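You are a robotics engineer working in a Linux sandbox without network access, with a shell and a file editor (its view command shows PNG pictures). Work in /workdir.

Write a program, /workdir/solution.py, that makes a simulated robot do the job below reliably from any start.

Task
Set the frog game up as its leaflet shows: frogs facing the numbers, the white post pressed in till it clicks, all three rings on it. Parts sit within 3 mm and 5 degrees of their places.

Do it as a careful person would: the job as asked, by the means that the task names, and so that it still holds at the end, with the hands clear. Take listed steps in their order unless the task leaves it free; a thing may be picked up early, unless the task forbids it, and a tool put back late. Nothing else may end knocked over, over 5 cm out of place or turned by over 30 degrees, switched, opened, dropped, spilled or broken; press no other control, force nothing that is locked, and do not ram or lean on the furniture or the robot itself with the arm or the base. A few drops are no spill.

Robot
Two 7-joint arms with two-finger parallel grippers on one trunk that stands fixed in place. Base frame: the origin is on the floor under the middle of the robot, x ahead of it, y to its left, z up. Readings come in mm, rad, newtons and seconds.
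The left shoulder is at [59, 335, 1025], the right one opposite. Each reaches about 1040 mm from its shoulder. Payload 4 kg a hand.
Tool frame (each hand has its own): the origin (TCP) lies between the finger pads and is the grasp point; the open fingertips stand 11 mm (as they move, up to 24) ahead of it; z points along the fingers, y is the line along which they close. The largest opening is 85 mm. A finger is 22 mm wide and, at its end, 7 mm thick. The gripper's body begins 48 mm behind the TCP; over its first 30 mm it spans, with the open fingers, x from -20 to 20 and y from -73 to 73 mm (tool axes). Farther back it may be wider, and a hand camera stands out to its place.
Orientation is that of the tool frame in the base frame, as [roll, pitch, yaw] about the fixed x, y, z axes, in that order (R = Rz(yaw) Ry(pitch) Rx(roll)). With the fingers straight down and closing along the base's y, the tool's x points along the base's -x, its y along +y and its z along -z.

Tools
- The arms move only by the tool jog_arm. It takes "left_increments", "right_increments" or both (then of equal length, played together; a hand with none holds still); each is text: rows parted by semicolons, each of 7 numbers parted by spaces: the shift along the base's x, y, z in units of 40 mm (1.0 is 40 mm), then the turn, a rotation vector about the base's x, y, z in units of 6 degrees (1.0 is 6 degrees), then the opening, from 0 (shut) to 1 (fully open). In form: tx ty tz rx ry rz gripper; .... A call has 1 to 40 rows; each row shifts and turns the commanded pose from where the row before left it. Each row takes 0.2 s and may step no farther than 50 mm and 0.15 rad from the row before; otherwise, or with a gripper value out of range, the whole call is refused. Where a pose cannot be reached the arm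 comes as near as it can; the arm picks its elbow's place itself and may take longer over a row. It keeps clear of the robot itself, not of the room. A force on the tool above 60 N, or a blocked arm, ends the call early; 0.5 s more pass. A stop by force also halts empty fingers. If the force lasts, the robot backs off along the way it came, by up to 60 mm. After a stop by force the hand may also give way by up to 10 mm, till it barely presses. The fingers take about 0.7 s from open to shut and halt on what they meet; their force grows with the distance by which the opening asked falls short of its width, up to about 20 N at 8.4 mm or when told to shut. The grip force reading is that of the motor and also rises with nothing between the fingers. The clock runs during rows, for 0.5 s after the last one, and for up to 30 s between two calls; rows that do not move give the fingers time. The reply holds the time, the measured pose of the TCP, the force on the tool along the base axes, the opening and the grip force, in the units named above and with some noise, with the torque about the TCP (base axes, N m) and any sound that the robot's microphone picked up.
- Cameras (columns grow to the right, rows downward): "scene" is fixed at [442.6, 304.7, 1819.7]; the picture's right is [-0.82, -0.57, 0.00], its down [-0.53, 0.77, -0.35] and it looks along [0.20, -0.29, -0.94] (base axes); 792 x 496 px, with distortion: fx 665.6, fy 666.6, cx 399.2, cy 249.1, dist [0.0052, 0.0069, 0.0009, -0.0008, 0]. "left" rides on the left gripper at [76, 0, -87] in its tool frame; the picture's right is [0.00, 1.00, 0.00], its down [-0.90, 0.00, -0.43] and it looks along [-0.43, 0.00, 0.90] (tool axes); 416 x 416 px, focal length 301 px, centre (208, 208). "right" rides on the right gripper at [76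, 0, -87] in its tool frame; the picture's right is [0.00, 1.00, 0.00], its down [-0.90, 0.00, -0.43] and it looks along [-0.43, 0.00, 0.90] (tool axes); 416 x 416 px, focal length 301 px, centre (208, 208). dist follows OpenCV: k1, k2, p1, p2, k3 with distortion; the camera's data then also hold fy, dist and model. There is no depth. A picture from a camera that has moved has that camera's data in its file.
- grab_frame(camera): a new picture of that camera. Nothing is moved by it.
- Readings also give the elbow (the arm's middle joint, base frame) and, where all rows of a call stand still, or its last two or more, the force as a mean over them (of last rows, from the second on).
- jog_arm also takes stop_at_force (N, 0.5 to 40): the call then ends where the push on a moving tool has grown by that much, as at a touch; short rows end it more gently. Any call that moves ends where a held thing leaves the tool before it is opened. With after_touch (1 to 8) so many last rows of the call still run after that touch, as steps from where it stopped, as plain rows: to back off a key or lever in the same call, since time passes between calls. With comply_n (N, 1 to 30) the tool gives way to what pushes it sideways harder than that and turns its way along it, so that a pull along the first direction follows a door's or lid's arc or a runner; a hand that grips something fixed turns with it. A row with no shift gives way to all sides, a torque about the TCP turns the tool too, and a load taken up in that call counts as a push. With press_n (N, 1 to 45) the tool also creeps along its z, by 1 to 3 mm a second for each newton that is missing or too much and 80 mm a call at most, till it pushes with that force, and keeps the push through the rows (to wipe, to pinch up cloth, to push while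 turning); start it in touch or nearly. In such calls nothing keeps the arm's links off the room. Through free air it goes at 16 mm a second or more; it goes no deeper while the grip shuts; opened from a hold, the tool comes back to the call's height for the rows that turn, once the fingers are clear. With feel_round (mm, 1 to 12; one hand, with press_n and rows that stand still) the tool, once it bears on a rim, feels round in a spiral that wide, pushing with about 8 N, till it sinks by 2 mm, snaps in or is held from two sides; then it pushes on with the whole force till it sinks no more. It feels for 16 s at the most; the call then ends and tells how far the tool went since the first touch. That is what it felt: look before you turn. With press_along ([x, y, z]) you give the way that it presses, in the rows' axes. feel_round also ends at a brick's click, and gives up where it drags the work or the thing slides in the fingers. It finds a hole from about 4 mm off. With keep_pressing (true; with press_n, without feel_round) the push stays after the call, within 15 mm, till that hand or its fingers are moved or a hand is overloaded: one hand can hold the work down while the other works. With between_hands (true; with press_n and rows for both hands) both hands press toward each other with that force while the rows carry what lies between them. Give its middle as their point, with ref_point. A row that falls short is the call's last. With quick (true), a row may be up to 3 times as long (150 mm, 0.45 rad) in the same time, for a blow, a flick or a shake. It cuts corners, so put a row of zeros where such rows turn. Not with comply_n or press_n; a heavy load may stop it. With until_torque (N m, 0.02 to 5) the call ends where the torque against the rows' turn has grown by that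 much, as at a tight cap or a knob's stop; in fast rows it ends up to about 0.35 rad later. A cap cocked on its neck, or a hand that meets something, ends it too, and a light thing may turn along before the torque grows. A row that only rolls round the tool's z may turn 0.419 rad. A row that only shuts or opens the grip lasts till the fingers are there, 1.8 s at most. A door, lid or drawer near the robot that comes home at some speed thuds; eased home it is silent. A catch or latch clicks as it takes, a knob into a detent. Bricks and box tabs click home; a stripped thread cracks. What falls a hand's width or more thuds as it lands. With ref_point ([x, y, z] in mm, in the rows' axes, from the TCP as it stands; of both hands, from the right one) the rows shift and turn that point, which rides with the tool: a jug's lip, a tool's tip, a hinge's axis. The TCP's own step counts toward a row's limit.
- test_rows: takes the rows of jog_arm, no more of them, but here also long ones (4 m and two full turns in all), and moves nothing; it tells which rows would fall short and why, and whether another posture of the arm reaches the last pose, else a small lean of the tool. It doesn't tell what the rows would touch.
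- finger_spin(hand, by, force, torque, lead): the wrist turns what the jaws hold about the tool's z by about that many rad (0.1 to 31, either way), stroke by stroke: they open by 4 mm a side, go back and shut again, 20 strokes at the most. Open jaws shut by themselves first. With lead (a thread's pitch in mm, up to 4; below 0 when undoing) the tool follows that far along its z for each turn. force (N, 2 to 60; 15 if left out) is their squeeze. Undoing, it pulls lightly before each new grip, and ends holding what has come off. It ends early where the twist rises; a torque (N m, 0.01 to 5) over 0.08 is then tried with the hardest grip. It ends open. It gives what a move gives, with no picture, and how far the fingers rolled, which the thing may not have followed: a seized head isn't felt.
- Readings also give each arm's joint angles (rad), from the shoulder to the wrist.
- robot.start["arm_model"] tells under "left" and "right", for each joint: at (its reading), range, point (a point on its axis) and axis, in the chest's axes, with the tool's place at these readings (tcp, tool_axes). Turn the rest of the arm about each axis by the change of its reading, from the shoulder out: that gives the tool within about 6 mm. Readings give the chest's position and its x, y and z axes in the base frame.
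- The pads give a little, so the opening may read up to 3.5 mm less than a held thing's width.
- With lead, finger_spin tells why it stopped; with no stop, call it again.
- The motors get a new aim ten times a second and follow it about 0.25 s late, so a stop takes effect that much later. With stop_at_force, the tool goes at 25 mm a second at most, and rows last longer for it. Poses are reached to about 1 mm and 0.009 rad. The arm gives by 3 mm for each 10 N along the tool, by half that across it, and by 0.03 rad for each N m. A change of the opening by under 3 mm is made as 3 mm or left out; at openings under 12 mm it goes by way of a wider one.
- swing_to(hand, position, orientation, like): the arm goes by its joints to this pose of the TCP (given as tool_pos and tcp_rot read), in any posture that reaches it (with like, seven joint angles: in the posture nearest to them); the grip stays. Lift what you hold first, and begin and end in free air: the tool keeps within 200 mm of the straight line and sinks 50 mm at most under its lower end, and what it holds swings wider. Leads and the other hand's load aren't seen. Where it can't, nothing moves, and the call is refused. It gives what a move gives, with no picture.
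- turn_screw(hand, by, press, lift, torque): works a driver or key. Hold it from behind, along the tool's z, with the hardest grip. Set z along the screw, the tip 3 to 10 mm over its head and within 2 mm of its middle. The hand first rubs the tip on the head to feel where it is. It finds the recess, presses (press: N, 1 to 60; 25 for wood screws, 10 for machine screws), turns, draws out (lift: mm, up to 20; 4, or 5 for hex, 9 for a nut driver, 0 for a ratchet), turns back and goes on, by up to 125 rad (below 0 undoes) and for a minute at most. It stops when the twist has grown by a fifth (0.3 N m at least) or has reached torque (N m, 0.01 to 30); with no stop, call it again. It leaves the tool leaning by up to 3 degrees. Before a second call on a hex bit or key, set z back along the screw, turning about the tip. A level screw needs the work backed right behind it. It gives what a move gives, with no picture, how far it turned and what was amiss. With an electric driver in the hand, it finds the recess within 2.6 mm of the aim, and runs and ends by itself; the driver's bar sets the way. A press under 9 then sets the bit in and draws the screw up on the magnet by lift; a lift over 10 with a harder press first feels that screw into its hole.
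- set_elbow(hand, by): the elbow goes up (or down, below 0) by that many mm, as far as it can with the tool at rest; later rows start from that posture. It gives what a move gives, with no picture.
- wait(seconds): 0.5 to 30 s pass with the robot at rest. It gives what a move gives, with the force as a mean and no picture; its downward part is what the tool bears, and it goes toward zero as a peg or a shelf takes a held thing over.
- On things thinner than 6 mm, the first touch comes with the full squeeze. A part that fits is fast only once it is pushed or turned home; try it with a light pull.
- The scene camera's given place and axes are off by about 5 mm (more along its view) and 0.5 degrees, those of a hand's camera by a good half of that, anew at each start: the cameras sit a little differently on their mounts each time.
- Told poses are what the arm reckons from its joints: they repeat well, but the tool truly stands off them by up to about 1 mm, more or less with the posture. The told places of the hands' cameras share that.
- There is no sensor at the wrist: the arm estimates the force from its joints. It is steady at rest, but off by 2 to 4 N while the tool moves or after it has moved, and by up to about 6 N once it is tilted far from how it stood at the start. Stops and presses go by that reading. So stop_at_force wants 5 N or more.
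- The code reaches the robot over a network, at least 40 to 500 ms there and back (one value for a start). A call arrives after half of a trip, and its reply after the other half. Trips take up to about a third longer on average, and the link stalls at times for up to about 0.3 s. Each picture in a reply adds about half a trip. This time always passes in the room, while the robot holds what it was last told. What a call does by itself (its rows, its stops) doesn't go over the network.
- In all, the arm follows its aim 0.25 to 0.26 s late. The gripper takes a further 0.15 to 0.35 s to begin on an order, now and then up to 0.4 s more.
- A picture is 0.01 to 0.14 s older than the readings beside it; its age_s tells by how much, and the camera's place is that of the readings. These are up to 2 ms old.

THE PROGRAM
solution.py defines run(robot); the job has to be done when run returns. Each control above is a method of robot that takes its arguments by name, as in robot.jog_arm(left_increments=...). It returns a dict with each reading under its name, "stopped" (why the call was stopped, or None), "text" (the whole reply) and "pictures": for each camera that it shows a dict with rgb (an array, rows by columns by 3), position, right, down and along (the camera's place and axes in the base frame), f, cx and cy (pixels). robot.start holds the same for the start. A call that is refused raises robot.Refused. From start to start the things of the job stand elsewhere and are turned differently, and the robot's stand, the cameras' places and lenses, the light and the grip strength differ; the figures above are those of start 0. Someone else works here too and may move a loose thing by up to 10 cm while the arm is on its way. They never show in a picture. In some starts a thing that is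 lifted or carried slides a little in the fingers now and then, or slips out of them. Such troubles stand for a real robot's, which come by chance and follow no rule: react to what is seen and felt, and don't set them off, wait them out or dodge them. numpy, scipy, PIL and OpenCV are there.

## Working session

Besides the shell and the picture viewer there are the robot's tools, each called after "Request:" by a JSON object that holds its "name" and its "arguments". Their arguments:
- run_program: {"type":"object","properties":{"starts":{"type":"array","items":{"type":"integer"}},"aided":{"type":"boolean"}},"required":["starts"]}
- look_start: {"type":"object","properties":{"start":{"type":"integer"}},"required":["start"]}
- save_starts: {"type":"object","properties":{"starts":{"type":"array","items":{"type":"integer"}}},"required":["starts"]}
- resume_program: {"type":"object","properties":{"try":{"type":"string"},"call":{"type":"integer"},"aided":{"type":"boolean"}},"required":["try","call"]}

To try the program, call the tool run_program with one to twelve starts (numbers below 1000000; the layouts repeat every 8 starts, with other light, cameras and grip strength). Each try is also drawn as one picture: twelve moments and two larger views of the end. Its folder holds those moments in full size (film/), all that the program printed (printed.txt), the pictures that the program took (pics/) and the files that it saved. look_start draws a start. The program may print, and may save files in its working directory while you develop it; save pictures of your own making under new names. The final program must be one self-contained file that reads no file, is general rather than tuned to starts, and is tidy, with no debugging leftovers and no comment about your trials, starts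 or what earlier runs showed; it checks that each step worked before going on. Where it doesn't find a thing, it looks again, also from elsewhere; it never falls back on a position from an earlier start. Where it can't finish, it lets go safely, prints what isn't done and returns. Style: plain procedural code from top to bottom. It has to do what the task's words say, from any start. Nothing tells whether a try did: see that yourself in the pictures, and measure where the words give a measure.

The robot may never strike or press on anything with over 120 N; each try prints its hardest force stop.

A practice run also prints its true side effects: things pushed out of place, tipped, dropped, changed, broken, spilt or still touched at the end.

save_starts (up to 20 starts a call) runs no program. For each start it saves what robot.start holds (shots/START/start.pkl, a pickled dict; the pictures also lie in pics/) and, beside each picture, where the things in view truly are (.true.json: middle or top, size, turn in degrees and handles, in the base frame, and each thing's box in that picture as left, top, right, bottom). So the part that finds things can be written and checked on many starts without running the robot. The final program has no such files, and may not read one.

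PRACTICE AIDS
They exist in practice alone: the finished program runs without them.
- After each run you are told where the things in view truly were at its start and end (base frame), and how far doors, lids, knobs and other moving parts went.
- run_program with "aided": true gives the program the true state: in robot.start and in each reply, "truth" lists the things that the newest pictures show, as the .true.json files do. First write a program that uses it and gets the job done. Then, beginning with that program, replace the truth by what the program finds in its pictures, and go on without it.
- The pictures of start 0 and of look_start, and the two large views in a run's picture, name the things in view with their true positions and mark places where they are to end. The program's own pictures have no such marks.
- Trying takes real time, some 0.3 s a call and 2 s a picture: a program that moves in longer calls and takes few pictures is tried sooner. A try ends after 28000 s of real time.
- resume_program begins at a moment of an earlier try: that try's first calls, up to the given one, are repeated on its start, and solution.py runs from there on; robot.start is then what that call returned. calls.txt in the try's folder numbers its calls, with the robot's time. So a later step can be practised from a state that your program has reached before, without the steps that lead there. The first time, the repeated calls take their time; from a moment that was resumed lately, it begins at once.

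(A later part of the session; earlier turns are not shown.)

```bash
cd /workdir; cat src/40_vision.py src/50_find.py
```

```text
# ---------------------------------------------------------------- seeing

WOOD = np.array([190, 148, 106])
LENS_LEEWAY = (3, 3, 3, 0.3, 0.3, 0.3)
VIEW_LEEWAY = (0.4, 0.4, 0.4, 0.06, 0.06, 0.06)
ON_TABLE = (4, 4, 0.3, 0.05, 0.05, 4)


def take_view(job, hand):
    picture = job["robot"].grab_frame(camera=hand)["pictures"][hand]
    rgb, focus = picture["rgb"].astype(np.float32), picture["f"]
    centre = np.array([picture["cx"], picture["cy"]]) - 0.5
    if "dist" in picture:
        optics = np.array([[focus, 0, centre[0]], [0, picture["fy"], centre[1]], [0, 0, 1]])
        ideal = np.array([[focus, 0, centre[0]], [0, focus, centre[1]], [0, 0, 1]])
        rgb = cv2.undistort(rgb, optics, np.array(picture["dist"]), None, ideal)
    if hand not in job["gains"]:
        job["gains"][hand] = wood_gains(rgb)
    rgb = rgb * job["gains"][hand]
    told = frame(picture["position"])
    axes = np.c_[picture["right"], picture["down"], picture["along"]]
    told[:3, :3] = Rotation.from_matrix(axes).as_matrix()
    hands = []
    for arm in SIDE:
        solids = hand_solids(int(job["now"][f"{arm}_gripper_width"]))
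        hands += placed(tool_pose(job, arm), solids[:7] if arm == hand else solids)
    return dict(hand=hand, told=told, camera=told @ job["lenses"][hand], focus=focus,
                centre=centre, hands=hands, rgb=cv2.GaussianBlur(rgb, (0, 0), 0.6),
                light=cv2.GaussianBlur((rgb / 255) ** 2.2, (0, 0), 0.6))


def wood_gains(rgb):
    """Channel gains that give the table top its standard colour."""
    pixels = rgb.reshape(-1, 3) + 1
    green, blue = pixels[:, 1] / pixels[:, 0], pixels[:, 2] / pixels[:, 0]
    wooden = (abs(green - 0.78) < 0.15) & (abs(blue - 0.56) < 0.22) & (pixels[:, 0] > 60)
    return (WOOD / np.median(pixels[wooden], axis=0)).astype(np.float32)


def likeness(rgb, colour):
    """How much of the colour there is in each pixel, from 0 to 1."""
    red, green, blue = np.moveaxis(rgb + 6, -1, 0)
    if colour == "green":
        return ramp(green / red, 1.0, 1.25) * ramp(green / blue, 1.0, 1.1) * ramp(green, 35, 55)
    if colour == "red":
        return ramp((red - green - 1.5 * np.maximum(green - blue, 0)) / (red + 30), 0.1, 0.22)
    if colour == "blue":
        return ramp((blue - red) / (blue + 30), 0.04, 0.18) * ramp(blue / green, 1.0, 1.15)
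    if colour == "white":
        return ramp(blue / red, 0.72, 0.88) * ramp(green / red, 1.2, 1.08) * ramp(green, 70, 110)
    if colour == "brass":
        deep = ramp(blue / np.maximum(red, green), 0.42, 0.3) * ramp(green / red, 0.52, 0.62)
        gleaming = ramp(green - blue - 1.2 * abs(red - green), 16, 32)
        return np.maximum(deep, gleaming) * ramp(green / red, 1.6, 1.3)
    return np.max([likeness(rgb, one) for one in colour.split(" or ")], axis=0)


def colour_map(view, colour):
    if colour not in view:
        view[colour] = likeness(view["rgb"], colour).astype(np.float32)
    return view[colour]


def edge_map(view, blur):
    """For each pixel, the cosine and sine of twice an edge's direction, fading where it is weak."""
    if ("edges", blur) not in view:
        down, right = np.gradient(np.log(view["rgb"] + 30), axis=(0, 1))
        sums = np.dstack([dot(right, right), dot(down, down), dot(right, down)])
        xx, yy, xy = cv2.split(cv2.GaussianBlur(sums.astype(np.float32), (0, 0), blur))
        view["edges", blur] = np.dstack([xx - yy, 2 * xy]) / (xx + yy + 0.004 / blur)[..., None]
    return view["edges", blur]


def edge_strength(view, blur, pixels, normals):
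    """Near 1 where the picture has an edge across the normal."""
    doubled = np.stack([normals[..., 0] ** 2 - normals[..., 1] ** 2, 2 * normals.prod(-1)], -1)
    return dot(sample(edge_map(view, blur), pixels), doubled)


def sample(image, pixels):
    pixels = pixels.astype(np.float32)
    return cv2.remap(image, pixels[..., 0], pixels[..., 1], cv2.INTER_LINEAR,
                     borderMode=cv2.BORDER_REPLICATE)


def project(view, points):
    local = (points - view["camera"][:3, 3]) @ view["camera"][:3, :3]
    return local[..., :2] / np.maximum(local[..., 2:], 5) * view["focus"] + view["centre"]


def unproject(view, pixels, height):
    """Where the rays through the pixels meet a level plane."""
    rays = np.c_[(pixels - view["centre"]) / view["focus"], np.ones(len(pixels))]
    rays, eye = rays @ view["camera"][:3, :3].T, view["camera"][:3, 3]
    return eye + rays * ((height - eye[2]) / rays[:, 2:])


def in_picture(view, pixels, border):
    return np.all((pixels > border) & (pixels < np.array(view["rgb"].shape[1::-1]) - border), -1)


def hidden(eye, points, solids, margin=1.5):
    """Which points lie in or behind the solids, as seen from the eye."""
    covered = np.zeros(len(points), bool)
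    for _, planes in solids:
        rate = (points - eye) @ planes[:, :3].T + 1e-9
        when = (margin - planes[:, :3] @ eye - planes[:, 3]) / rate
        covered |= (np.where(rate < 0, when, 0).max(1, initial=0)
                    < np.where(rate > 0, when, 1).min(1, initial=1))
    return covered


def size_of(name):
    """The middle of a thing in its own frame, and its radius about that."""
    corners = np.vstack([corners for corners, _ in facts(name)["solids"]])
    middle = (corners.min(0) + corners.max(0)) / 2
    return middle, norm(corners - middle, axis=1).max()


def blockers(job, view, name, pose):
    """The solids that may hide a thing near the pose in this view."""
    solids = view["hands"] + solids_of(job, [other for other in job["poses"] if other != name])
    if name == "box":
        return solids + placed(pose, facts(name)["solids"][1:])
    middle, radius = size_of(name)
    eye = view["camera"][:3, 3]
    sight = apply(pose, middle) - eye
    near = []
    for corners, planes in solids:
        centre = corners.mean(0)
        nearest = eye + sight * np.clip((centre - eye) @ sight / (sight @ sight), 0, 1)
        if norm(centre - nearest) < radius + 25 + norm(corners - centre, axis=1).max():
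            near.append((corners, planes))
    return near


def silhouette(view, solids):
    """Points along the outline of the solids taken together, and the picture's outward normals."""
    cover = np.zeros(2 * np.array(view["rgb"].shape[:2]), np.uint8)
    points, normals = [], []
    for corners, _ in solids:
        flat = project(view, corners)
        tails = cv2.convexHull(flat.astype(np.float32), returnPoints=False).ravel()
        heads = np.roll(tails, -1)
        cv2.fillConvexPoly(cover, np.round(flat[tails] * 32).astype(np.int32), 1, shift=4)
        edges = flat[heads] - flat[tails]
        lengths = norm(edges, axis=1) + 1e-9
        ends = np.cumsum(lengths)
        marks = np.arange(1, ends[-1], 2)
        edge = np.searchsorted(ends, marks)
        share = ((ends[edge] - marks) / lengths[edge])[:, None]
        points.append(corners[tails[edge]] * share + corners[heads[edge]] * (1 - share))
        normals.append(unit(edges[edge, ::-1] * (1, -1)))
    points, normals = np.vstack(points), np.vstack(normals)
    outer = np.ones(len(points), bool)
    for distance in (1, 2.5):
        cells = np.round(2 * (project(view, points) + distance * normals)).astype(int)
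        cells = np.clip(cells, 0, np.array(cover.shape[::-1]) - 1)
        outer &= cover[cells[:, 1], cells[:, 0]] == 0
    return points[outer], normals[outer]


def creases(view, corners, planes):
    """Points along the edges between two faces that are both in sight, and their normals."""
    facing = planes[unit(view["camera"][:3, 3] - corners.mean(0)) @ planes[:, :3].T > 0.08]
    touching = (abs(facing[:, :3] @ corners.T + facing[:, 3:]) < 0.05).astype(int)
    points, normals = [np.zeros((0, 3))], [np.zeros((0, 2))]
    for pair in np.argwhere(np.triu(touching.T @ touching, 1) > 1):
        edge = np.diff(project(view, corners[pair]), axis=0)[0]
        points.append(np.linspace(*corners[pair], int(norm(edge) / 2) + 2)[1:-1])
        normals.append(np.tile(unit(edge[::-1] * (1, -1)), (len(points[-1]), 1)))
    return np.vstack(points), np.vstack(normals)


def outline(view, name, pose, in_front):
    """The visible edges of a thing at a pose: points, their pixels and outward normals."""
    if name == "box":
        points = apply(pose, RIMS[0])
        along = np.cross(UP, RIMS[1]) @ pose[:3, :3].T
        normals = unit((project(view, points + 0.2 * along) - project(view, points))[:, ::-1] * (-1, 1))
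    else:
        solids = placed(pose, facts(name)["solids"])
        points, normals = silhouette(view, solids)
        if "board" in name:
            points, normals = map(np.vstack, zip((points, normals), creases(view, *solids[0])))
    pixels = project(view, points)
    seen = in_picture(view, pixels, 5) & ~hidden(view["camera"][:3, 3], points, in_front)
    return points[seen], pixels[seen], normals[seen]


def find_edges(view, name, pixels, normals, reach):
    """How far along its normal the picture's edge lies from each pixel, and if one is there."""
    steps = np.arange(-reach - 3, reach + 3.01, 0.25)
    spots = pixels[:, None] + steps[:, None] * normals[:, None]
    rgb, light = sample(view["rgb"], spots), sample(view["light"], spots)
    colour = sample(colour_map(view, facts(name)["colour"]), spots)
    offsets = steps[12:-12]
    slope = norm(rgb[:, 10:-14] - rgb[:, 14:-10], axis=-1)
    if name == "box":
        gate = colour[:, 6:-18] * np.maximum(rgb[:, 6:-18, 1] > rgb[:, 18:-6, 1], 1 - colour[:, 18:-6])
    else:
        gate = 0.3 + colour[:, 4:-20] * (1 - colour[:, 22:-2])
    gate *= edge_strength(view, 1, spots[:, 12:-12], normals[:, None]) > 0.3
    peak = (slope >= np.roll(slope, 1, 1)) & (slope >= np.roll(slope, -1, 1))
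    peak[:, [0, -1]] = False
    merit = np.sqrt(slope) * gate * peak * np.exp(-(offsets / reach) ** 2)

    # Blur mixes light, not pixel values, so the edge's middle is sought in linear light.
    around = np.clip(merit.argmax(1)[:, None] + np.arange(-6, 7), 0, len(offsets) - 1)
    weight = np.take_along_axis(norm(light[:, 10:-14] - light[:, 14:-10], axis=-1), around, 1)
    weight = np.maximum(weight - 0.6 * weight.max(1, keepdims=True), 0) + 1e-12
    return dot(offsets[around], weight) / weight.sum(1), merit.max(1) > 0.8


def pull(points, gradients):
    """How residuals change with a shift and a turn of the frame that the points are given in."""
    return np.c_[gradients, np.radians(np.cross(points, gradients))]


def pivot_of(job, name):
    """The frame in which a thing is free to move: the tool that holds it, or else a level one."""
    for hand, (held, _) in job["held"].items():
        if held == name:
            return tool_pose(job, hand)
    return frame(job["poses"][name][:3, 3])


def fit(job, views, leeway, reaches=(6, 4, 3, 2, 2)):
    """Adjusts poses till the outlines lie on the pictures' edges.

    `leeway` names the things (or hands, for their lenses) that may move and tells by about how
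    much. Each camera may stand a little off too, but not the one that rides with a held part.
    """
    keys = list(leeway) + list(range(len(views)))
    slack = [np.multiply(VIEW_LEEWAY, 0.01 if view["hand"] in job["held"] else 1) for view in views]
    firmness = 1 / np.concatenate(list(leeway.values()) + slack) ** 2
    names = [key for key in leeway if key not in SIDE]
    pivots = {name: pivot_of(job, name) for name in names}
    firsts = {name: inv(pivots[name]) @ job["poses"][name] for name in names}
    lenses = dict(job["lenses"])
    in_front = {(i, name): blockers(job, view, name, job["poses"][name])
                for i, view in enumerate(views) for name in names}
    change = np.zeros((len(keys), 6))
    for reach in reaches:
        rows, misses, weights = [np.zeros((0, change.size))], [[]], [[]]
        for (index, name), solids in in_front.items():
            view = views[index]
            points, pixels, normals = outline(view, name, job["poses"][name], solids)
            if len(points) < 5:
                continue
            offsets, found = find_edges(view, name, pixels, normals, reach)
            local = apply(inv(view["camera"]), points)
            gradient = np.c_[normals, -dot(normals, local[:, :2]) / local[:, 2]]
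            gradient *= view["focus"] / local[:, 2:]
            turn = view["camera"][:3, :3].T @ pivots[name][:3, :3]
            row = np.zeros((len(points), len(keys), 6))
            row[:, keys.index(name)] = pull(apply(inv(pivots[name]), points), gradient @ turn)
            for key in {index, view["hand"]} & set(keys):
                row[:, keys.index(key)] = -pull(local, gradient)
            rows.append(row[found].reshape(-1, change.size))
            misses.append(offsets[found])
            weights.append(np.full(found.sum(), 4.0 if name == "box" else 1.0))
        rows, misses, weights = np.vstack(rows), np.concatenate(misses), np.concatenate(weights)
        step = np.zeros(change.size)
        for width in (1, 0.5, 0.25, 0.25):
            trusted = rows.T * (weights / (1 + ((misses - rows @ step) / (width * reach)) ** 2))
            step = np.linalg.solve(trusted @ rows + np.diag(firmness),
                                   trusted @ misses - firmness * change.ravel())
        change += step.reshape(-1, 6)
        for key, own in zip(keys, change):
            if key in names:
                put_at(job, key, nudged(pivots[key], own) @ firsts[key])
            elif key in SIDE:
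                job["lenses"][key] = nudged(lenses[key], own)
            else:
                view = views[key]
                view["camera"] = nudged(view["told"] @ job["lenses"][view["hand"]], own)
    for hand, (name, _) in job["held"].items():
        job["held"][hand] = (name, inv(tool_pose(job, hand)) @ job["poses"][name])


def agreement(view, name, pose, in_front, shifts, step):
    """For each shift of a pose, the sum over its outline of how well edges and colour fit."""
    points, pixels, normals = outline(view, name, pose, in_front)
    if len(points) < 5:
        return np.zeros(len(shifts)), 0
    pixels, normals = (values[::len(points) // 80 + 1] for values in (pixels, normals))
    middle = points.mean(0)
    spots = pixels + (project(view, middle + shifts) - project(view, middle))[:, None]
    blur = int(np.clip(round(0.5 * step * view["focus"] / norm(middle - view["camera"][:3, 3])), 1, 3))
    colour, across = colour_map(view, facts(name)["colour"]), normals * (blur + 1)
    contrast = sample(colour, spots - across) - sample(colour, spots + across)
    fits = 0.7 * edge_strength(view, blur, spots, normals) + 0.3 * contrast
    return fits.mean(1) * len(points), len(points)


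def scan(job, views, name, around, span, step, turns):
    """The best of the poses on a level grid about a pose, and its score from 0 to 1."""
    offsets = np.arange(-round(span / step), round(span / step) + 1) * step
    shifts = np.array(list(product(offsets, offsets, [0])))
    in_front = [blockers(job, view, name, around) for view in views]
    best = (-1, around)
    for turn in turns:
        pose = frame(around[:3, 3], turn) @ shifted(around, -around[:3, 3])
        sums, counts = zip(*(agreement(view, name, pose, solids, shifts, step)
                             for view, solids in zip(views, in_front)))
        scores = sum(sums) / max(sum(counts), 30)
        if scores.max() > best[0]:
            best = (scores.max(), shifted(pose, shifts[scores.argmax()]))
    return best


def search(job, views, name, around):
    """Seeks a thing near a pose, turned any way. Returns its score and pose."""
    radius = size_of(name)[1]
    step = np.clip(radius / 12, 2, 4)
    turn = np.degrees(1.6 * step / radius)
    turns = np.arange(0, 360 / len(facts(name)["twins"]), turn) if "ring" not in name else [0]
    around = scan(job, views, name, around, min(10 + radius / 2, 50), step, turns)[1]
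    return scan(job, views, name, around, 1.5 * step, step / 3, np.arange(-2, 3) * turn / 3)


def score(job, views, name):
    return scan(job, views, name, job["poses"][name], 0, 1, [0])[0]


# ---------------------------------------------------------------- finding things

WORK_AREA = ((470, -560), (FAR_LIMIT - 8, 490))
GOOD_SCORE = 0.42


def bearing(azimuth, tilt):
    """The direction that leans by the tilt off the vertical, toward the azimuth."""
    return frame(yaw=azimuth, pitch=tilt)[:3, 2]


def heading(pose):
    return np.degrees(np.arctan2(pose[1, 0], pose[0, 0]))


def upright(job, name, pose):
    """The pose, set level on the table."""
    return frame((*pose[:2, 3], job["table"] + facts(name)["rest"]), heading(pose))


@lru_cache(None)
def stances(distance):
    """Tool poses from which the camera has the origin a little above its picture's middle."""
    angles = product(range(0, 360, 15), range(5, 80, 10), range(0, 360, 20))
    return np.array([frame(yaw=azimuth, pitch=tilt) @ frame((0, 0, distance), spin, roll=172)
                     for azimuth, tilt, spin in angles]) @ inv(LENS)


def viewpoint(job, hand, points, toward, distance, seen_through=()):
    """A free pose from which the camera sees the points from about the given direction."""
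    middle = points.mean(0)
    poses = shifted(stances(distance), middle)
    eyes = (poses @ LENS)[:, :3, 3]
    costs = 2 * strain(job, hand, poses) + (angle_between(eyes - middle, toward) / 15) ** 2
    costs += angle_between(poses[:, :3, 0], tool_pose(job, hand)[:3, 0]) / 90
    heights = widened(relief(job, solids_of(job, job["poses"])), 10)
    in_front = solids_of(job, [name for name in job["poses"] if name not in seen_through])
    busy = OTHER[hand] in job["held"]
    if busy:
        in_front += placed(tool_pose(job, OTHER[hand]), hand_solids(30))
    best = (np.inf, None)
    for i in np.argsort(costs):
        if costs[i] >= best[0]:
            break
        if clear(job, heights, poses[i], hand_skin(WIDE_OPEN), 15) and (
                not busy or arm_gap(job, hand, poses[i]) > 15):
            cost = costs[i] + 10 * hidden(eyes[i], points, in_front, 0).mean()
            best = min(best, (cost, i))
    if best[1] is None:
        raise RuntimeError(f"the {hand} hand has no place to look from")
    return poses[best[1]]


def look(job, hand, points, toward, distance, seen_through=()):
    job["opening"][hand] = WIDE_OPEN
    travel(job, hand, viewpoint(job, hand, np.array(points), toward, distance, seen_through))
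    return take_view(job, hand)


def sweep(job, azimuth, tilt):
    """Pictures of the whole work area."""
    return [look(job, hand, [(670, y * SIDE[hand], job["table"])],
                 bearing(180 - azimuth * SIDE[hand], tilt), 400)
            for hand, y in product(SIDE, (370, 220, 60))]


def patches(job, view, kind):
    """Poses for a kind of part at the patches of its colour that no known thing explains."""
    mask = (colour_map(view, KINDS[kind]["colour"]) > 0.5).astype(np.uint8)
    for corners, _ in view["hands"] + solids_of(job, set(job["poses"]) - {"holder"}):
        if apply(inv(view["camera"]), corners)[:, 2].max() > 5:
            hull = cv2.convexHull(np.round(project(view, corners)).astype(np.int32))
            cv2.polylines(cv2.fillConvexPoly(mask, hull, 0), [hull], True, 0, 5)
    _, _, sizes, middles = cv2.connectedComponentsWithStats(cv2.morphologyEx(
        mask, cv2.MORPH_CLOSE, np.ones((5, 5))))
    middle, radius = size_of(kind)
    rest = job["table"] + KINDS[kind]["rest"]
    spots = unproject(view, middles[1:], rest + max(middle[2], 0))
    ranges = norm(spots - view["camera"][:3, 3], axis=1)
    extents = sizes[1:, 2:4].max(1) * ranges / view["focus"]
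    return [frame((*spot[:2], rest)) for spot, extent, area in zip(spots, extents, sizes[1:, 4])
            if extent > 0.7 * radius and area > 25 and in_work_area(spot)]


def in_work_area(spot):
    return np.all((spot[:2] > WORK_AREA[0]) & (spot[:2] < WORK_AREA[1]))


def missing(job, kind):
    return [name for name in names_of(kind) if name not in job["poses"]]


def seek(job, views, kinds):
    """Notes the missing things of these kinds that the views show, the clearest first."""
    tried, finds = [], []
    while any(missing(job, kind) for kind in kinds):
        for kind, view in product([kind for kind in kinds if missing(job, kind)], views):
            for seed in patches(job, view, kind):
                if not any(kind == old and close(seed, spot, size_of(kind)[1] / 2, 1)
                           for old, spot in tried):
                    tried.append((kind, seed))
                    finds.append((*search(job, views, missing(job, kind)[0], seed), kind))
        finds = [(value, pose, kind) for value, pose, kind in finds
                 if value > GOOD_SCORE and missing(job, kind) and vacant(job, kind, pose)]
        if not finds:
            return
        _, pose, kind = max(finds, key=lambda find: find[0])
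        name = missing(job, kind)[0]
        put_at(job, name, pose)
        fit(job, views, {name: ON_TABLE})


def vacant(job, kind, pose):
    """Whether a part could stand at the pose beside the known things."""
    heights = relief(job, solids_of(job, set(standing(job)) - {"holder"}))
    points = apply(pose, part_skin(kind))
    cells = np.clip(np.round(points[:, :2] - MAP_CORNER).astype(int), 0, MAP_SIZE - 1)
    return np.mean(heights[cells[:, 0], cells[:, 1]] > job["table"] + 1) < 0.25


def calibrate(job, views):
    """Measures the table's height and how the cameras sit on the hands, from views of the box."""
    middle = [apply(job["poses"]["box"], (-10, 0, 0))]
    for hand, (azimuth, tilt, distance) in product(SIDE, [(0, 45, 280), (80, 45, 260), (0, 5, 230)]):
        views.append(look(job, hand, middle, bearing(180 - azimuth * SIDE[hand], tilt), distance))
    leeway = dict(box=(5, 5, 10, 0.02, 0.02, 3), left=LENS_LEEWAY, right=LENS_LEEWAY)
    fit(job, views, leeway, (10, 8, 6, 4, 3, 2, 2))
    job["table"] = job["poses"]["box"][2, 3] - BOX_HEIGHT
```

```bash
cd /workdir; cat src/60_plan.py src/70_handle.py
```

```text
# ---------------------------------------------------------------- planning

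REGRIP_COST = 4


@lru_cache(None)
def grips_for(kind):
    """Tool poses in the part's frame at which the shut fingers hold it, and their costs."""
    part = KINDS[kind]
    grips, costs = [], []
    for side, lean, (spot, room) in product(part["sides"], range(-20, 66, 5), part["holds"]):
        sine, cosine = abs(np.sin(np.radians(lean))), np.cos(np.radians(lean))
        inside_edge = min(11, 0.45 * (room - 1.5) / (sine + 1e-6))
        inside_tip = min(14, (room - 1.5 - inside_edge * sine) / cosine)
        offset = (np.sign(lean) * (11 - inside_edge), 0, inside_tip - finger_reach(part["width"]))
        grips.append(frame(spot, side, lean) @ FINGERS_DOWN @ frame(offset))
        costs.append(((lean - 25) / 25) ** 2 + (spot[0] / 15) ** 2 + (spot[1] / 40) ** 2
                     + 3 * ("frog" in kind and side == 0))
    return np.array(grips), np.array(costs)


def grip_options(job, name, start, goal):
    """Hand, grip, end pose of the part and cost of all ways that are in reach, cheapest first."""
    grips, costs = grips_for(kind_of(name))
    picks = start @ grips
    options = []
    for hand in SIDE:
        taking = costs + strain(job, hand, raised(picks, 20))
        taking += ramp(-SIDE[hand] * picks[:, 1, 3], 0, 200)
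        for twin in facts(name)["twins"]:
            end = goal @ frame(yaw=twin)
            total = taking + strain(job, hand, raised(end @ grips, 25))
            total += angle_between(picks[:, :3, 0], (end @ grips)[:, :3, 0]) / 120
            options += [(hand, grips[i], end, total[i]) for i in np.flatnonzero(total < np.inf)]
    return sorted(options, key=lambda option: option[3])


def least_cost(job, name, start, goal):
    """A quick estimate for choose_grip that leaves obstacles out."""
    options = grip_options(job, name, start, goal)
    return options[0][3] if options else np.inf


def choose_grip(job, name, start, goal):
    """The best way to bring a part from the start to the goal with the hand clear at both ends."""
    best = dict(cost=np.inf)
    options = grip_options(job, name, start, goal)
    if not options:
        return best
    width, solids = int(facts(name)["width"]), facts(name)["solids"]
    around = relief(job, solids_of(job, set(standing(job)) - {name}))
    tight = widened(np.maximum(around, relief(job, placed(start, solids) + placed(goal, solids))), 2)
    roomy = widened(around, 7)
    for hand, grip, end, cost in options:
        if cost >= best["cost"]:
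            break
        pick, put = start @ grip, end @ grip
        play = next((p for p in (16, 11, 7) if clear(job, tight, pick, hand_skin(width + p), 0.5)), 0)
        if not play or not clear(job, tight, put, hand_skin(width + 7), 0.5):
            continue
        cost += (16 - play) / 5
        for pose in (pick, put):
            cost += 1.5 * ramp(headroom(roomy, pose, hand_skin(width + 7)), 0, -8)
        if cost < best["cost"]:
            best = dict(name=name, hand=hand, grip=grip, end=end, opening=width + play, cost=cost)
    return best


def true_cost(job, name, start, goal):
    return choose_grip(job, name, start, goal)["cost"]


def loose(job, kind):
    return [name for name in names_of(kind) if name in job["poses"] and name not in job["seated"]]


def effort(job, box, steps, cost_of):
    """What the steps would cost with the box at this pose."""
    job = dict(job, poses=dict(job["poses"]), seated=dict(job["seated"]))
    total = 0
    for kind, seat in steps:
        put_at(job, "box", box)
        if kind in ("post", "ring") or not loose(job, kind):
            continue
        cost, name = min((cost_of(job, name, job["poses"][name], box @ seat), name)
                         for name in loose(job, kind))
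        if cost > 2 + REGRIP_COST:
            cost = min(cost, cost_of(job, name, box @ seat, box @ seat) + 2 + REGRIP_COST)
        total += min(cost, 50)
        job["seated"][name] = seat
    return total


def best_box_place(job, steps):
    """Where to slide the box, not far from its first place, so that the seats come in reach."""
    box = job["poses"]["box"]
    others = set(job["poses"]) - {"box"} - set(job["seated"])
    heights = widened(relief(job, solids_of(job, others)), 12)
    rim = RIMS[0] * (1.0, 1.0, 0) + (0, 0, 3 - BOX_HEIGHT)
    places = [box]
    for back, aside, turn in product((0, 22, 33, 44), range(-30, 31, 15), range(-27, 28, 6)):
        place = shifted(job["first place"], (-back, aside, 0)) @ frame(yaw=turn)
        if np.hypot(back, aside) < 47 and all(
                clear(job, heights, pose, rim, 0) for pose in line(box, place, 12)[1:]):
            places.append(place)

    def total(place, cost_of):
        change = abs(difference(box, place))
        moving = change.any() * 1.5 + norm(change[:2]) / 60 + change[5] / 30
        return effort(job, place, steps, cost_of) + moving

    places.sort(key=lambda place: total(place, least_cost))
    return min([box] + places[:10], key=lambda place: total(place, true_cost))


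def stopover(job, name, goal):
    """The best free place on the table to set a part down and take it anew for the goal."""
    start = job["poses"][name]
    heights = widened(relief(job, solids_of(job, set(job["poses"]) - {name})), 20)
    places = [upright(job, name, frame((x, y, 0), yaw)) for x, y, yaw in product(
        range(530, 800, 40), range(-360, 361, 45), range(0, 360 // len(facts(name)["twins"]), 30))]
    places = [place for place in places if clear(job, heights, place, part_skin(kind_of(name)), -1)
              and apply(place, part_skin(kind_of(name)))[:, 0].min() > WORK_AREA[0][0] + 25]

    def total(place, cost_of):
        return cost_of(job, name, start, place) + cost_of(job, name, place, goal)

    places.sort(key=lambda place: total(place, least_cost))
    return min(places[:25], key=lambda place: total(place, true_cost))
# ---------------------------------------------------------------- handling parts

IN_HAND = (2.5, 0.3, 2.5, 0.4, 3, 0.4)
BOX_LEEWAY = (1.5, 1.5, 1, 0.15, 0.15, 0.5)
DOWNWARD = [0, 0, -1]


def confirm(job, views, name):
    """Measures a standing thing anew, or forgets it if it is no longer there."""
    put_at(job, name, scan(job, views, name, job["poses"][name], 4, 1, (-3, 0, 3))[1])
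    fit(job, views, {name: ON_TABLE}, (4, 3, 2, 2))
    if score(job, views, name) < GOOD_SCORE:
        raise RuntimeError(f"the {name} is not where it was")


def take(job, way):
    name, hand = way["name"], way["hand"]
    pick = job["poses"][name] @ way["grip"]
    top = max(corners[:, 2].max() for corners, _ in solids_of(job, [name]))
    job["opening"][hand] = way["opening"]
    travel(job, hand, raised(pick, max(top + 35 - pick[2, 3], 55)))
    confirm(job, [take_view(job, hand)], name)
    pick = job["poses"][name] @ way["grip"]
    slide(job, hand, raised(pick, tool_pose(job, hand)[2, 3] - pick[2, 3]), 5)
    if slide(job, hand, raised(pick, 4), 5, stop_at_force=12) or slide(job, hand, pick, 2):
        raise RuntimeError(f"the fingers met something on their way to the {name}")
    if abs(set_opening(job, hand, 0) - facts(name)["width"] + 1) > 3:
        raise RuntimeError(f"the fingers missed the {name}")
    off = difference(pick, tool_pose(job, hand)) * (1, 0, 1, 0, 1, 0)
    job["held"][hand] = (name, inv(nudged(way["grip"], off)))
    slide(job, hand, raised(tool_pose(job, hand), 22), 4)


def carrying(job, hand, pose):
    """The tool pose that brings the held part to the pose."""
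    return pose @ inv(job["held"][hand][1])


def line_up(job, hand, seat):
    """Brings the held part just over its seat, by what the hand's camera shows of both."""
    name = job["held"][hand][0]
    entry = facts(name)["entry"]

    def over(height):
        return carrying(job, hand, raised(job["poses"]["box"] @ seat, entry + height))

    put_at(job, "box", upright(job, "box", job["poses"]["box"]))
    travel(job, hand, over(14))
    for heights in ((10, 7, 5), (3.5, 2, 1)):
        views = [take_view(job, hand)]
        fit(job, views, {name: IN_HAND, "box": BOX_LEEWAY})
        for height in heights:
            slide(job, hand, over(height), 2)


def height_over(job, name, seat):
    return (job["poses"][name] - job["poses"]["box"] @ seat)[2, 3]


def press_home(job, hand, seat):
    name = job["held"][hand][0]
    slide(job, hand, carrying(job, hand, raised(job["poses"]["box"] @ seat, 4)), 1.5, stop_at_force=9)
    if height_over(job, name, seat) > 6:
        stay(job, hand, 3, press_n=12, press_along=DOWNWARD, feel_round=2.5)
    stay(job, hand, 5, press_n=12, press_along=DOWNWARD)


def release(job, hand):
    name, _ = job["held"].pop(hand)
    set_opening(job, hand, facts(name)["width"] + 7)
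    slide(job, hand, raised(tool_pose(job, hand), 30), 5)


def drag_box(job, place):
    """Slides the box, with a finger in each of its outer front holes."""
    box = job["poses"]["box"]
    grip = frame((-68, 0, -9), 180, 10) @ FINGERS_DOWN @ frame((0, 0, -finger_reach(65)))
    hand = min(SIDE, key=lambda hand: strain(job, hand, np.array([box, place]) @ grip).sum())
    job["opening"][hand] = WIDE_OPEN
    travel(job, hand, raised(box @ grip, 70))
    confirm(job, [take_view(job, hand)], "box")
    box = job["poses"]["box"]
    slide(job, hand, raised(box @ grip, 20), 10)
    if slide(job, hand, box @ grip, 4, stop_at_force=12) or abs(set_opening(job, hand, 0) - 67) > 9:
        raise RuntimeError("the fingers missed the holes of the box")
    for _ in range(3):
        grip = inv(box) @ tool_pose(job, hand)
        follow(job, hand, [pose @ grip for pose in line(box, place, 3) + [place]])
        put_at(job, "box", upright(job, "box", tool_pose(job, hand) @ inv(grip)))
        views = [take_view(job, hand)]
        put_at(job, "box", scan(job, views, "box", job["poses"]["box"], 12, 2, range(-9, 10))[1])
        fit(job, views, {"box": ON_TABLE})
        box = job["poses"]["box"]
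        if close(box, place, 3, 1.5):
            break
    set_opening(job, hand, 80)
    slide(job, hand, raised(tool_pose(job, hand), 70), 5)
    confirm(job, [take_view(job, hand)], "box")
```

```bash
cd /workdir; cat dev/dbg.py dev/e8.py dev/lib.py dev/p1.py
```

```text
import pickle,time
TR={'frog game box':'box','red back board':'red board','blue side board':'blue board','brass bridge':'bridge','big brass frog':'big frog','small brass frog':'small frog','paddle spinner':'spinner','throwing ring':'ring','white ring post':'post'}
def truth_poses(things):
    P={};n={}
    for t in things:
        k=TR.get(t['name'])
        if not k: continue
        n[k]=n.get(k,0)+1; name=names_of(k)[n[k]-1]
        z={'box':t['foot_top_z'][0]+64,'spinner':t['centre'][2]}.get(k,t['foot_top_z'][0])
        T=frame((*t['centre'][:2],z),t['yaw']+90)
        if 'frog' in k: T=T@frame((2.0 if 'big' in k else 1.3,0,0))
        if k=='box': T=T@frame((1,0,0))
        P[name]=T
    if 'red board' in P: P['holder']=P['red board']@frame((-52,0,-5))
    return P
def show(T): return '(%.1f %.1f %.1f | %.1f %.1f %.1f)'%(*T[:3,3],*Rotation.from_matrix(T[:3,:3]).as_euler('ZYX',degrees=True))
def f6(v): return '['+' '.join('%.2f'%x for x in v)+']'
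LOG=[]; DBG={}
def slim(job): return pickle.loads(pickle.dumps({k:({a:b for a,b in v.items() if a not in('pictures','truth','text')} if k=='now' else v) for k,v in job.items() if k!='robot'}))
class Spy:
    def __init__(s,robot): s.r=robot; s.n=0; s.truth={}; s.k=0; s.tag=''
    def __getattr__(s,n):
        f=getattr(s.r,n)
        if not callable(f) or n=='Refused': return f
        def g(**kw):
            s.n+=1; r=f(**kw); job=DBG.get('job')
            if n=='grab_frame':
                for t in r.get('truth') or []: s.truth[(t['name'],*t['centre'])]=t
                pickle.dump((kw['camera'],r['pictures'][kw['camera']],slim(job),r.get('truth')),open('v%03d.pkl'%s.n,'wb'))
            elif n!='jog_arm' or 'press_n' in kw or r['stopped'] or 'sound' in r['text'] or 'heard' in r['text']:
                h=kw.get('hand') or ('left' if 'left_increments' in kw else 'right')
                extra=[l for l in r['text'].split('\n') if not l.startswith(('left','right','chest','t:'))]
                print('    #%d'%s.n,n[:5],[(k[:5],v) for k,v in kw.items() if k in('press_n','feel_round','stop_at_force','comply_n','hand')],r.get(h+'_ft_force'),r.get(h+'_gripper_width'),' | '.join(extra).replace('; the commanded pose is now the measured one','').replace('tool went since the first touch','went')[:170])
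            return r
        return g
def wrap(name,after):
    f=globals()[name]
    def g(*a,**k):
        before=slim(a[0]) if isinstance(a[0],dict) else None
        r=f(*a,**k); after(before,r,*a,**k); return r
    globals()[name]=g
def _fit(b,r,job,views,leeway,*a):
    out=[]
    for n in leeway:
        if n in SIDE: out.append(n+f6(difference(np.eye(4),job['lenses'][n])))
        else:
            P=pivot_of(job,n); out.append('%s %.2f %s'%(n,score(job,views,n),f6(difference(b['poses'][n],job['poses'][n]))))
    print('  #%d fit'%job['robot'].n,'; '.join(out))
def _follow(b,r,job,hand,poses,**k):
    if hand in job['held'] and 'seat' in DBG:
        n=job['held'][hand][0]; d=difference(job['poses']['box']@DBG['seat'],job['poses'][n])
        if norm(d[:3])<facts(n)['entry']+1.8 or k: print('    #%d off seat'%job['robot'].n,f6(d),job['now'][hand+'_ft_force'])
def _travel(b,r,job,hand,goal):
    q=np.degrees(job['now'][hand+'_joint angles']); p=posture(job,hand,goal); e=norm(p[3]-job['now'][hand+'_elbow'])
    if e>90 or abs(q[4]+q[6]-p[2])>40: print('  #%d odd posture'%job['robot'].n,hand,q.round(),np.round(p[:3]),round(e))
def _line_up(job,hand,seat,f=line_up): DBG['seat']=seat; return f(job,hand,seat)
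line_up=_line_up
wrap('fit',_fit); wrap('follow',_follow); wrap('travel',_travel)
def new_job(robot):
    DBG['job']=job=dict(robot=Spy(robot),now=robot.start,shoulder={h:np.array([59,335*SIDE[h],1025.]) for h in SIDE},table=740,poses={},seated={},held={},opening={'left':85,'right':85},lenses={h:np.eye(4) for h in SIDE},gains={})
    return job
def run(robot):
    job=new_job(robot)
    views=sweep(job,0,25)
    job['poses']=truth_poses(job['robot'].truth.values())
    calibrate(job,views)
    job['first place']=job['poses']['box']
    place=best_box_place(job,STEPS); print('box to',show(place))
    if not close(place,job['poses']['box'],2,1): drag_box(job,place)
    for kind,seat in STEPS:
        goal=job['poses']['box']@seat
        way=min((choose_grip(job,n,job['poses'][n],goal) for n in loose(job,kind)),key=lambda g:g['cost'])
        name,hand=way['name'],way['hand']; print('==',name,hand,round(way['cost'],1),'t',job['now']['t'],'call',job['robot'].n)
        seat=inv(job['poses']['box'])@way['end']; DBG.pop('seat',0)
        take(job,way); line_up(job,hand,seat); press_home(job,hand,seat)
        if kind=='post': stay(job,hand,4,press_n=30,press_along=DOWNWARD)
        release(job,hand); job['seated'][name]=seat; put_at(job,'box',job['poses']['box'])
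        v=[look(job,hand,[apply(job['poses'][name],size_of(name)[0])],bearing(180-30*SIDE[hand],40),220,[name])]
        fit(job,v,{'box':BOX_LEEWAY}); fit(job,v,{name:(2,2,3,1,1,2)})
    print('\n'*12)
import os
os.environ["OMP_NUM_THREADS"]=os.environ["OPENBLAS_NUM_THREADS"]="1"
import glob,json,pickle,time,sys,os
exec(''.join(open(f).read() for f in sorted(glob.glob('/workdir/src/*.py'))))
TR={'frog game box':'box','red back board':'red board','blue side board':'blue board','brass bridge':'bridge','big brass frog':'big frog','small brass frog':'small frog','paddle spinner':'spinner','throwing ring':'ring','white ring post':'post'}
def truth_poses(things):
    P={};n={}
    for t in things:
        k=TR.get(t['name'])
        if not k: continue
        n[k]=n.get(k,0)+1; name=names_of(k)[n[k]-1]
        z={'box':t['foot_top_z'][0]+64,'spinner':t['centre'][2]}.get(k,t['foot_top_z'][0])
        T=frame((*t['centre'][:2],z),t['yaw']+90)
        if 'frog' in k: T=T@frame((2.0 if 'big' in k else 1.3,0,0))
        if k=='box': T=T@frame((1,0,0))
        P[name]=T
    if 'red board' in P: P['holder']=P['red board']@frame((-52,0,-5))
    return P
def layout(s):
    th={}
    for f in sorted(glob.glob(f'/workdir/shots/{s}/pics/*.true.json')):
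        for t in json.load(open(f))['things']: th[(t['name'],*t['centre'])]=t
    return truth_poses(th.values())
def fake(s):
    st=pickle.load(open(f'/workdir/shots/{s}/start.pkl','rb'))
    return dict(now=st,shoulder={h:np.array([59,335*SIDE[h],1025.]) for h in SIDE},table=740,poses=layout(s),seated={},held={},opening={'left':85,'right':85},lenses={h:np.eye(4) for h in SIDE},gains={})
def hd(T): return np.degrees(np.arctan2(T[1,0],T[0,0]))
def show(T): return '(%.1f %.1f %.1f | %.1f %.1f %.1f)'%(*T[:3,3],*Rotation.from_matrix(T[:3,:3]).as_euler('ZYX',degrees=True))
class Stub:
    def __init__(s): s.next=None
    def grab_frame(s,camera): return {'pictures':{camera:s.next}}
def blank():
    return dict(robot=Stub(),shoulder={h:np.array([59,335*SIDE[h],1025.]) for h in SIDE},table=740,poses={},seated={},held={},opening={'left':85,'right':85},lenses={h:np.eye(4) for h in SIDE},gains={})
def as_view(job,h,pic,now):
    job['robot'].next=pic; job['now']=now; v=take_view(job,h); v['raw']=pic['rgb']; return v
def load9(s):
    job=blank(); D=pickle.load(open(f'/workdir/runs/009_start{s}/views.pkl','rb'))
    th={}
    for d in D:
        T=d[3]; T=T['things'] if isinstance(T,dict) else T
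        for t in T: th[(t['name'],*t['centre'])]=t
    return job,[as_view(job,*d[:3]) for d in D],truth_poses(th.values())
def classes(v):
    out=np.zeros(v['rgb'].shape,np.float32)
    for c,col in dict(green=(0,150,0),red=(255,0,0),blue=(0,80,255),white=(255,255,255),brass=(255,200,0)).items(): out+=colour_map(v,c)[...,None]*col
    return np.clip(out,0,255).astype(np.uint8)
def save(ims,cols,out='/workdir/v/a.png'):
    ims=list(ims)
    while len(ims)%cols: ims.append(ims[0]*0)
    cv2.imwrite(out,np.vstack([np.hstack(ims[i:i+cols]) for i in range(0,len(ims),cols)])[...,::-1])
def overlay(job,v,names,sc=1):
    im=cv2.resize(v['raw'],None,fx=sc,fy=sc,interpolation=cv2.INTER_CUBIC)
    for n in names:
        pts,px,nr=outline(v,n,job['poses'][n],blockers(job,v,n,job['poses'][n]))
        if len(px)<1: continue
        off,ok=find_edges(v,n,px,nr,2)
        for a,o in zip((px+.5)*sc-.5,ok): im[int(round(a[1])),int(round(a[0]))]=(0,255,255) if o else (255,0,255)
    return im
def old_view(job,f,h=None):
    d=pickle.load(open(f,'rb')); return as_view(job,h or d['hand'],d,d['reading'])
def f6(v): return '['+' '.join('%.2f'%x for x in v)+']'
def ld(run,n,job=None):
    h,pic,j,truth=pickle.load(open(glob.glob(f'/workdir/runs/{run}*/v{n:03d}.pkl')[0],'rb'))
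    j['robot']=Stub(); v=as_view(j,h,pic,j['now']); return j,v
def nums(run): return [int(f[-7:-4]) for f in sorted(glob.glob(f'/workdir/runs/{run}*/v[0-9]*.pkl'))]
def label(im,t): return cv2.putText(im.copy(),str(t),(5,18),0,.6,(255,0,255),2)
exec(open('dev/lib.py').read())
cv2.setNumThreads(1)
for s in map(int,sys.argv[1:]):
    job=fake(s); t0=time.time(); B=job['first place']=job['poses']['box']
    N=best_box_place(job,STEPS); print('layout',s,show(B),'->',show(N),round(time.time()-t0)); put_at(job,'box',N)
    for i,(kind,seat) in enumerate(STEPS[:9]):
        goal=N@seat
        g=min((choose_grip(job,n,job['poses'][n],goal) for n in loose(job,kind)),key=lambda g:g['cost']); name=g.get('name',loose(job,kind)[0])
        def pr(g,start):
            if 'grip' not in g: print('  ',name,'NONE'); return
            G=g['grip']; h=g['hand']; lean=np.degrees(np.arcsin(G[2,0]))
            print('  %-13s %-5s cost %.1f lean %3.0f y %.0f open %d'%(name,h,g['cost'],lean,G[1,3],g['opening']-facts(name)['width']),np.round(posture(job,h,start@G)[:3]),np.round(posture(job,h,g['end']@G)[:3]))
        if g['cost']>3: pr(g,job['poses'][name])
        if g['cost']>7:
            t0=time.time(); S=stopover(job,name,goal); print('   via',show(S),round(time.time()-t0)); pr(choose_grip(job,name,job['poses'][name],S),job['poses'][name]); pr(choose_grip(job,name,S,goal),S)
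        job['seated'][name]=seat; put_at(job,'box',N)
```

View /workdir/start0/pics/000_scene.png

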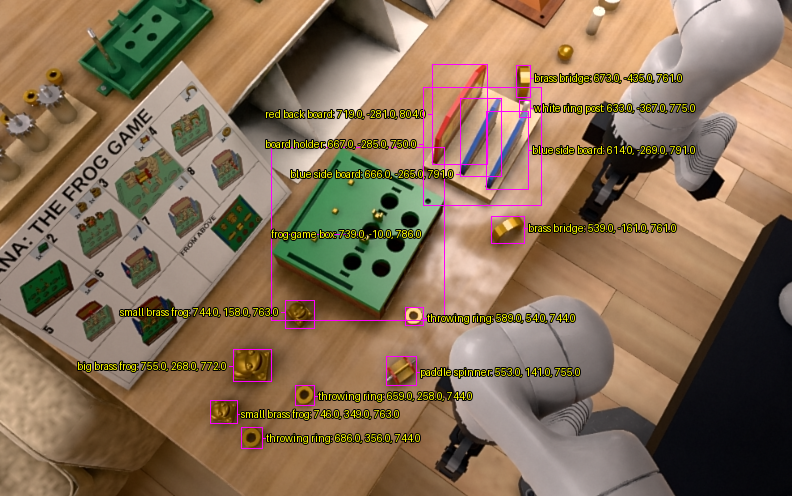

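```bash
cd /workdir; git add -A >/dev/null 2>&1; git commit -qm wip; ls runs; ls runs/014_start0 runs/014_start0/*/ | head -80; cat runs/014_start0/printed.txt | head -70
```

```text
002_start1
003_start0
004_start0
005_start0
006_start0
007_start0
008_start8
009_start0
009_start1
009_start10
009_start12
009_start14
009_start2
009_start3
009_start4
009_start5
009_start6
009_start7
009_start9
010_start0
010_start1
010_start2
010_start3
010_start4
010_start5
010_start6
010_start7
011_start0
012_start0
013_start0
014_start0
runs/014_start0:
calls.txt
film
film.png
pics
printed.txt
solution.py
v005.pkl
v007.pkl
v011.pkl
v013.pkl
v016.pkl
v018.pkl
v021.pkl
v023.pkl
v027.pkl
v030.pkl
v032.pkl
v036.pkl
v039.pkl
v044.pkl
v046.pkl
v048.pkl
v051.pkl
v053.pkl
v060.pkl
v064.pkl
v074.pkl
v076.pkl
v083.pkl
v087.pkl
v097.pkl
v099.pkl

runs/014_start0/film/:
00_0s.png
01_24s.png
02_42s.png
03_61s.png
04_80s.png
05_96s.png
06_118s.png
07_146s.png
08_176s.png
09_208s.png
10_235s.png
11_269s.png

runs/014_start0/pics/:
000_left.json
000_left.png
000_right.json
000_right.png
000_scene.json
000_scene.png
007_left.json
007_left.png
010_left.json
010_left.png
015_left.json
015_left.png
018_right.json
018_right.png
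022_right.json
022_right.png
025_right.json
025_right.png
030_left.json
030_left.png
033_left.json
033_left.png
039_left.json
039_left.png
044_right.json
044_right.png
047_right.json
047_right.png
052_right.json
052_right.png
056_left.json
  #20 odd posture left [  88.   63.   51.   87.   32.   35. -115.] [548.  65. -62.] 186
  #22 odd posture left [-33.  92. -94.  69.  44.  54.  37.] [604.  66.  34.] 292
    #25 swing [('hand', 'left')] [0.0, 1.8, 0.0] 85.2 
  #29 odd posture right [  72.   48.   30.   86.   44.   41. -112.] [549.  58. -57.] 98
  #31 odd posture right [-36.  90. -89.  68.  36.  53.  42.] [607.  67.  36.] 275
    #34 swing [('hand', 'right')] [-0.5, 0.0, -1.2] 85.2 
  #36 fit box 0.77 [-0.42 -0.09 0.19 0.00 0.01 0.45]; left[-1.46 0.41 2.50 0.15 0.01 -0.04]; right[-0.76 -0.71 -0.44 0.09 0.12 0.02]
box to (695.6 -25.0 804.2 | -21.5 0.0 -0.0)
  #39 fit box 0.78 [-0.27 -0.03 -0.03 -0.00 -0.00 -0.01]
  #44 fit box 0.81 [-0.58 -0.29 0.02 -0.00 0.00 0.08]
  #46 fit box 0.81 [0.37 -0.57 -0.03 -0.00 0.00 0.15]
  #48 fit box 0.80 [-0.03 0.34 -0.01 -0.01 0.00 -0.06]
  #51 fit box 0.78 [-0.13 -0.92 -0.00 -0.00 -0.00 -1.02]
== small frog 2 left 0.3 t 166.2 call 51
  #53 fit small frog 2 0.76 [-0.19 -0.44 -0.22 0.00 0.01 -0.21]
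  #60 fit small frog 2 0.78 [-0.73 -0.64 0.04 0.16 0.79 -0.17]; box 0.72 [0.27 -0.19 -0.32 0.01 -0.02 -0.04]
  #64 fit small frog 2 0.79 [-0.23 0.00 0.40 0.02 0.10 -0.02]; box 0.73 [-0.34 -0.03 0.23 -0.02 -0.04 0.07]
    #66 off seat [0.35 -0.83 10.48 0.10 0.11 -0.17] [1.8, 1.0, -1.1]
    #67 off seat [-0.08 0.73 10.08 0.10 0.11 -0.17] [1.3, 0.2, -0.9]
    #68 off seat [0.29 0.17 9.11 -0.00 -0.18 0.19] [-0.3, 2.0, 5.0]
    #69 jog_a [('press', 12), ('feel_', 2.5)] [0.7, 1.5, -0.3] 30.4 the left went: [-1.8, 1.2, -9.6] | stopped in row 3 (left hand): it sank and bears again, or is held from two sides
    #69 off seat [-1.42 0.06 -0.37 -0.37 -1.04 -0.13] [0.7, 1.5, -0.3]
    #70 jog_a [('press', 12)] [-4.5, 5.1, 10.1] 30.4 
    #70 off seat [-0.97 0.08 -0.43 -0.37 -1.33 -0.13] [-4.5, 5.1, 10.1]
  #74 fit box 0.74 [0.77 0.15 0.20 0.01 0.07 -0.00]
  #74 fit small frog 2 0.78 [1.26 -0.10 -1.63 0.08 0.10 -0.88]
== small frog 1 left 0.5 t 212.4 call 74
  #76 fit small frog 1 0.77 [-0.66 0.35 -0.19 -0.00 0.01 0.87]
  #83 fit small frog 1 0.83 [-0.92 -0.39 0.38 0.20 2.38 -0.30]; box 0.72 [-0.40 -0.07 0.13 -0.04 -0.07 -0.04]
  #87 fit small frog 1 0.83 [-0.01 0.13 0.64 0.10 0.18 -0.19]; box 0.71 [-0.11 0.18 -0.07 -0.02 -0.04 -0.00]
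    #89 off seat [-0.33 0.93 10.69 0.02 0.27 -0.02] [1.2, 0.2, -0.9]
    #90 off seat [0.15 -0.51 10.19 0.02 0.27 -0.14] [0.8, 0.3, -1.2]
    #91 off seat [1.01 -1.18 9.09 -0.29 -0.42 -0.16] [0.4, 0.7, 5.3]
    #92 jog_a [('press', 12), ('feel_', 2.5)] [0.4, 0.7, 2.1] 30.4 the left went: [-1.6, 1.9, -9.2] | stopped in row 3 (left hand): it sank and bears again, or is held from two sides
    #92 off seat [-1.05 0.36 0.04 0.08 -0.76 -0.12] [0.4, 0.7, 2.1]
    #93 jog_a [('press', 12)] [-3.9, 3.1, 10.5] 30.4 
    #93 off seat [-0.40 0.37 -0.03 0.09 -0.99 -0.12] [-3.9, 3.1, 10.5]
  #97 fit box 0.77 [0.80 0.06 0.01 0.02 0.14 0.06]
  #97 fit small frog 1 0.77 [1.12 -0.13 -1.58 0.17 0.08 -1.26]
== big frog left 2.8 t 263.6 call 97
  #99 fit big frog 0.01 [0.12 -1.07 0.00 -0.00 0.00 -0.01]
Traceback (most recent call last):
  File "solution.py", line 1295, in run
    take(job,way); line_up(job,hand,seat); press_home(job,hand,seat)
    ~~~~^^^^^^^^^
  File "solution.py", line 1144, in take
    confirm(job, [take_view(job, hand)], name)
    ~~~~~~~^^^^^^^^^^^^^^^^^^^^^^^^^^^^^^^^^^^
  File "solution.py", line 1135, in confirm
    raise RuntimeError(f"the {name} is not where it was")
RuntimeError: the big frog is not where it wasbash: git: command not found
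```

```bash
cd /workdir; mkdir -p bak; cp -r src bak/src_0630; head -12 runs/014_start0/calls.txt | cut -c1-200; tail -8 runs/014_start0/calls.txt | cut -c1-200; wc -l runs/014_start0/calls.txt
```

```text
1 8.9 s jog_arm
2 12.2 s jog_arm
3 16.4 s jog_arm
4 20.5 s jog_arm
5 20.7 s grab_frame
6 24.2 s jog_arm
7 24.3 s grab_frame
8 33.3 s jog_arm
9 34.6 s jog_arm
10 37.9 s jog_arm
11 38.1 s grab_frame
12 42.4 s jog_arm
92 251.2 s jog_arm
93 252.9 s jog_arm
94 255.8 s jog_arm
95 258.1 s jog_arm
96 263.6 s jog_arm
97 263.8 s grab_frame
98 268.9 s jog_arm
99 269.1 s grab_frame
99 runs/014_start0/calls.txt
```

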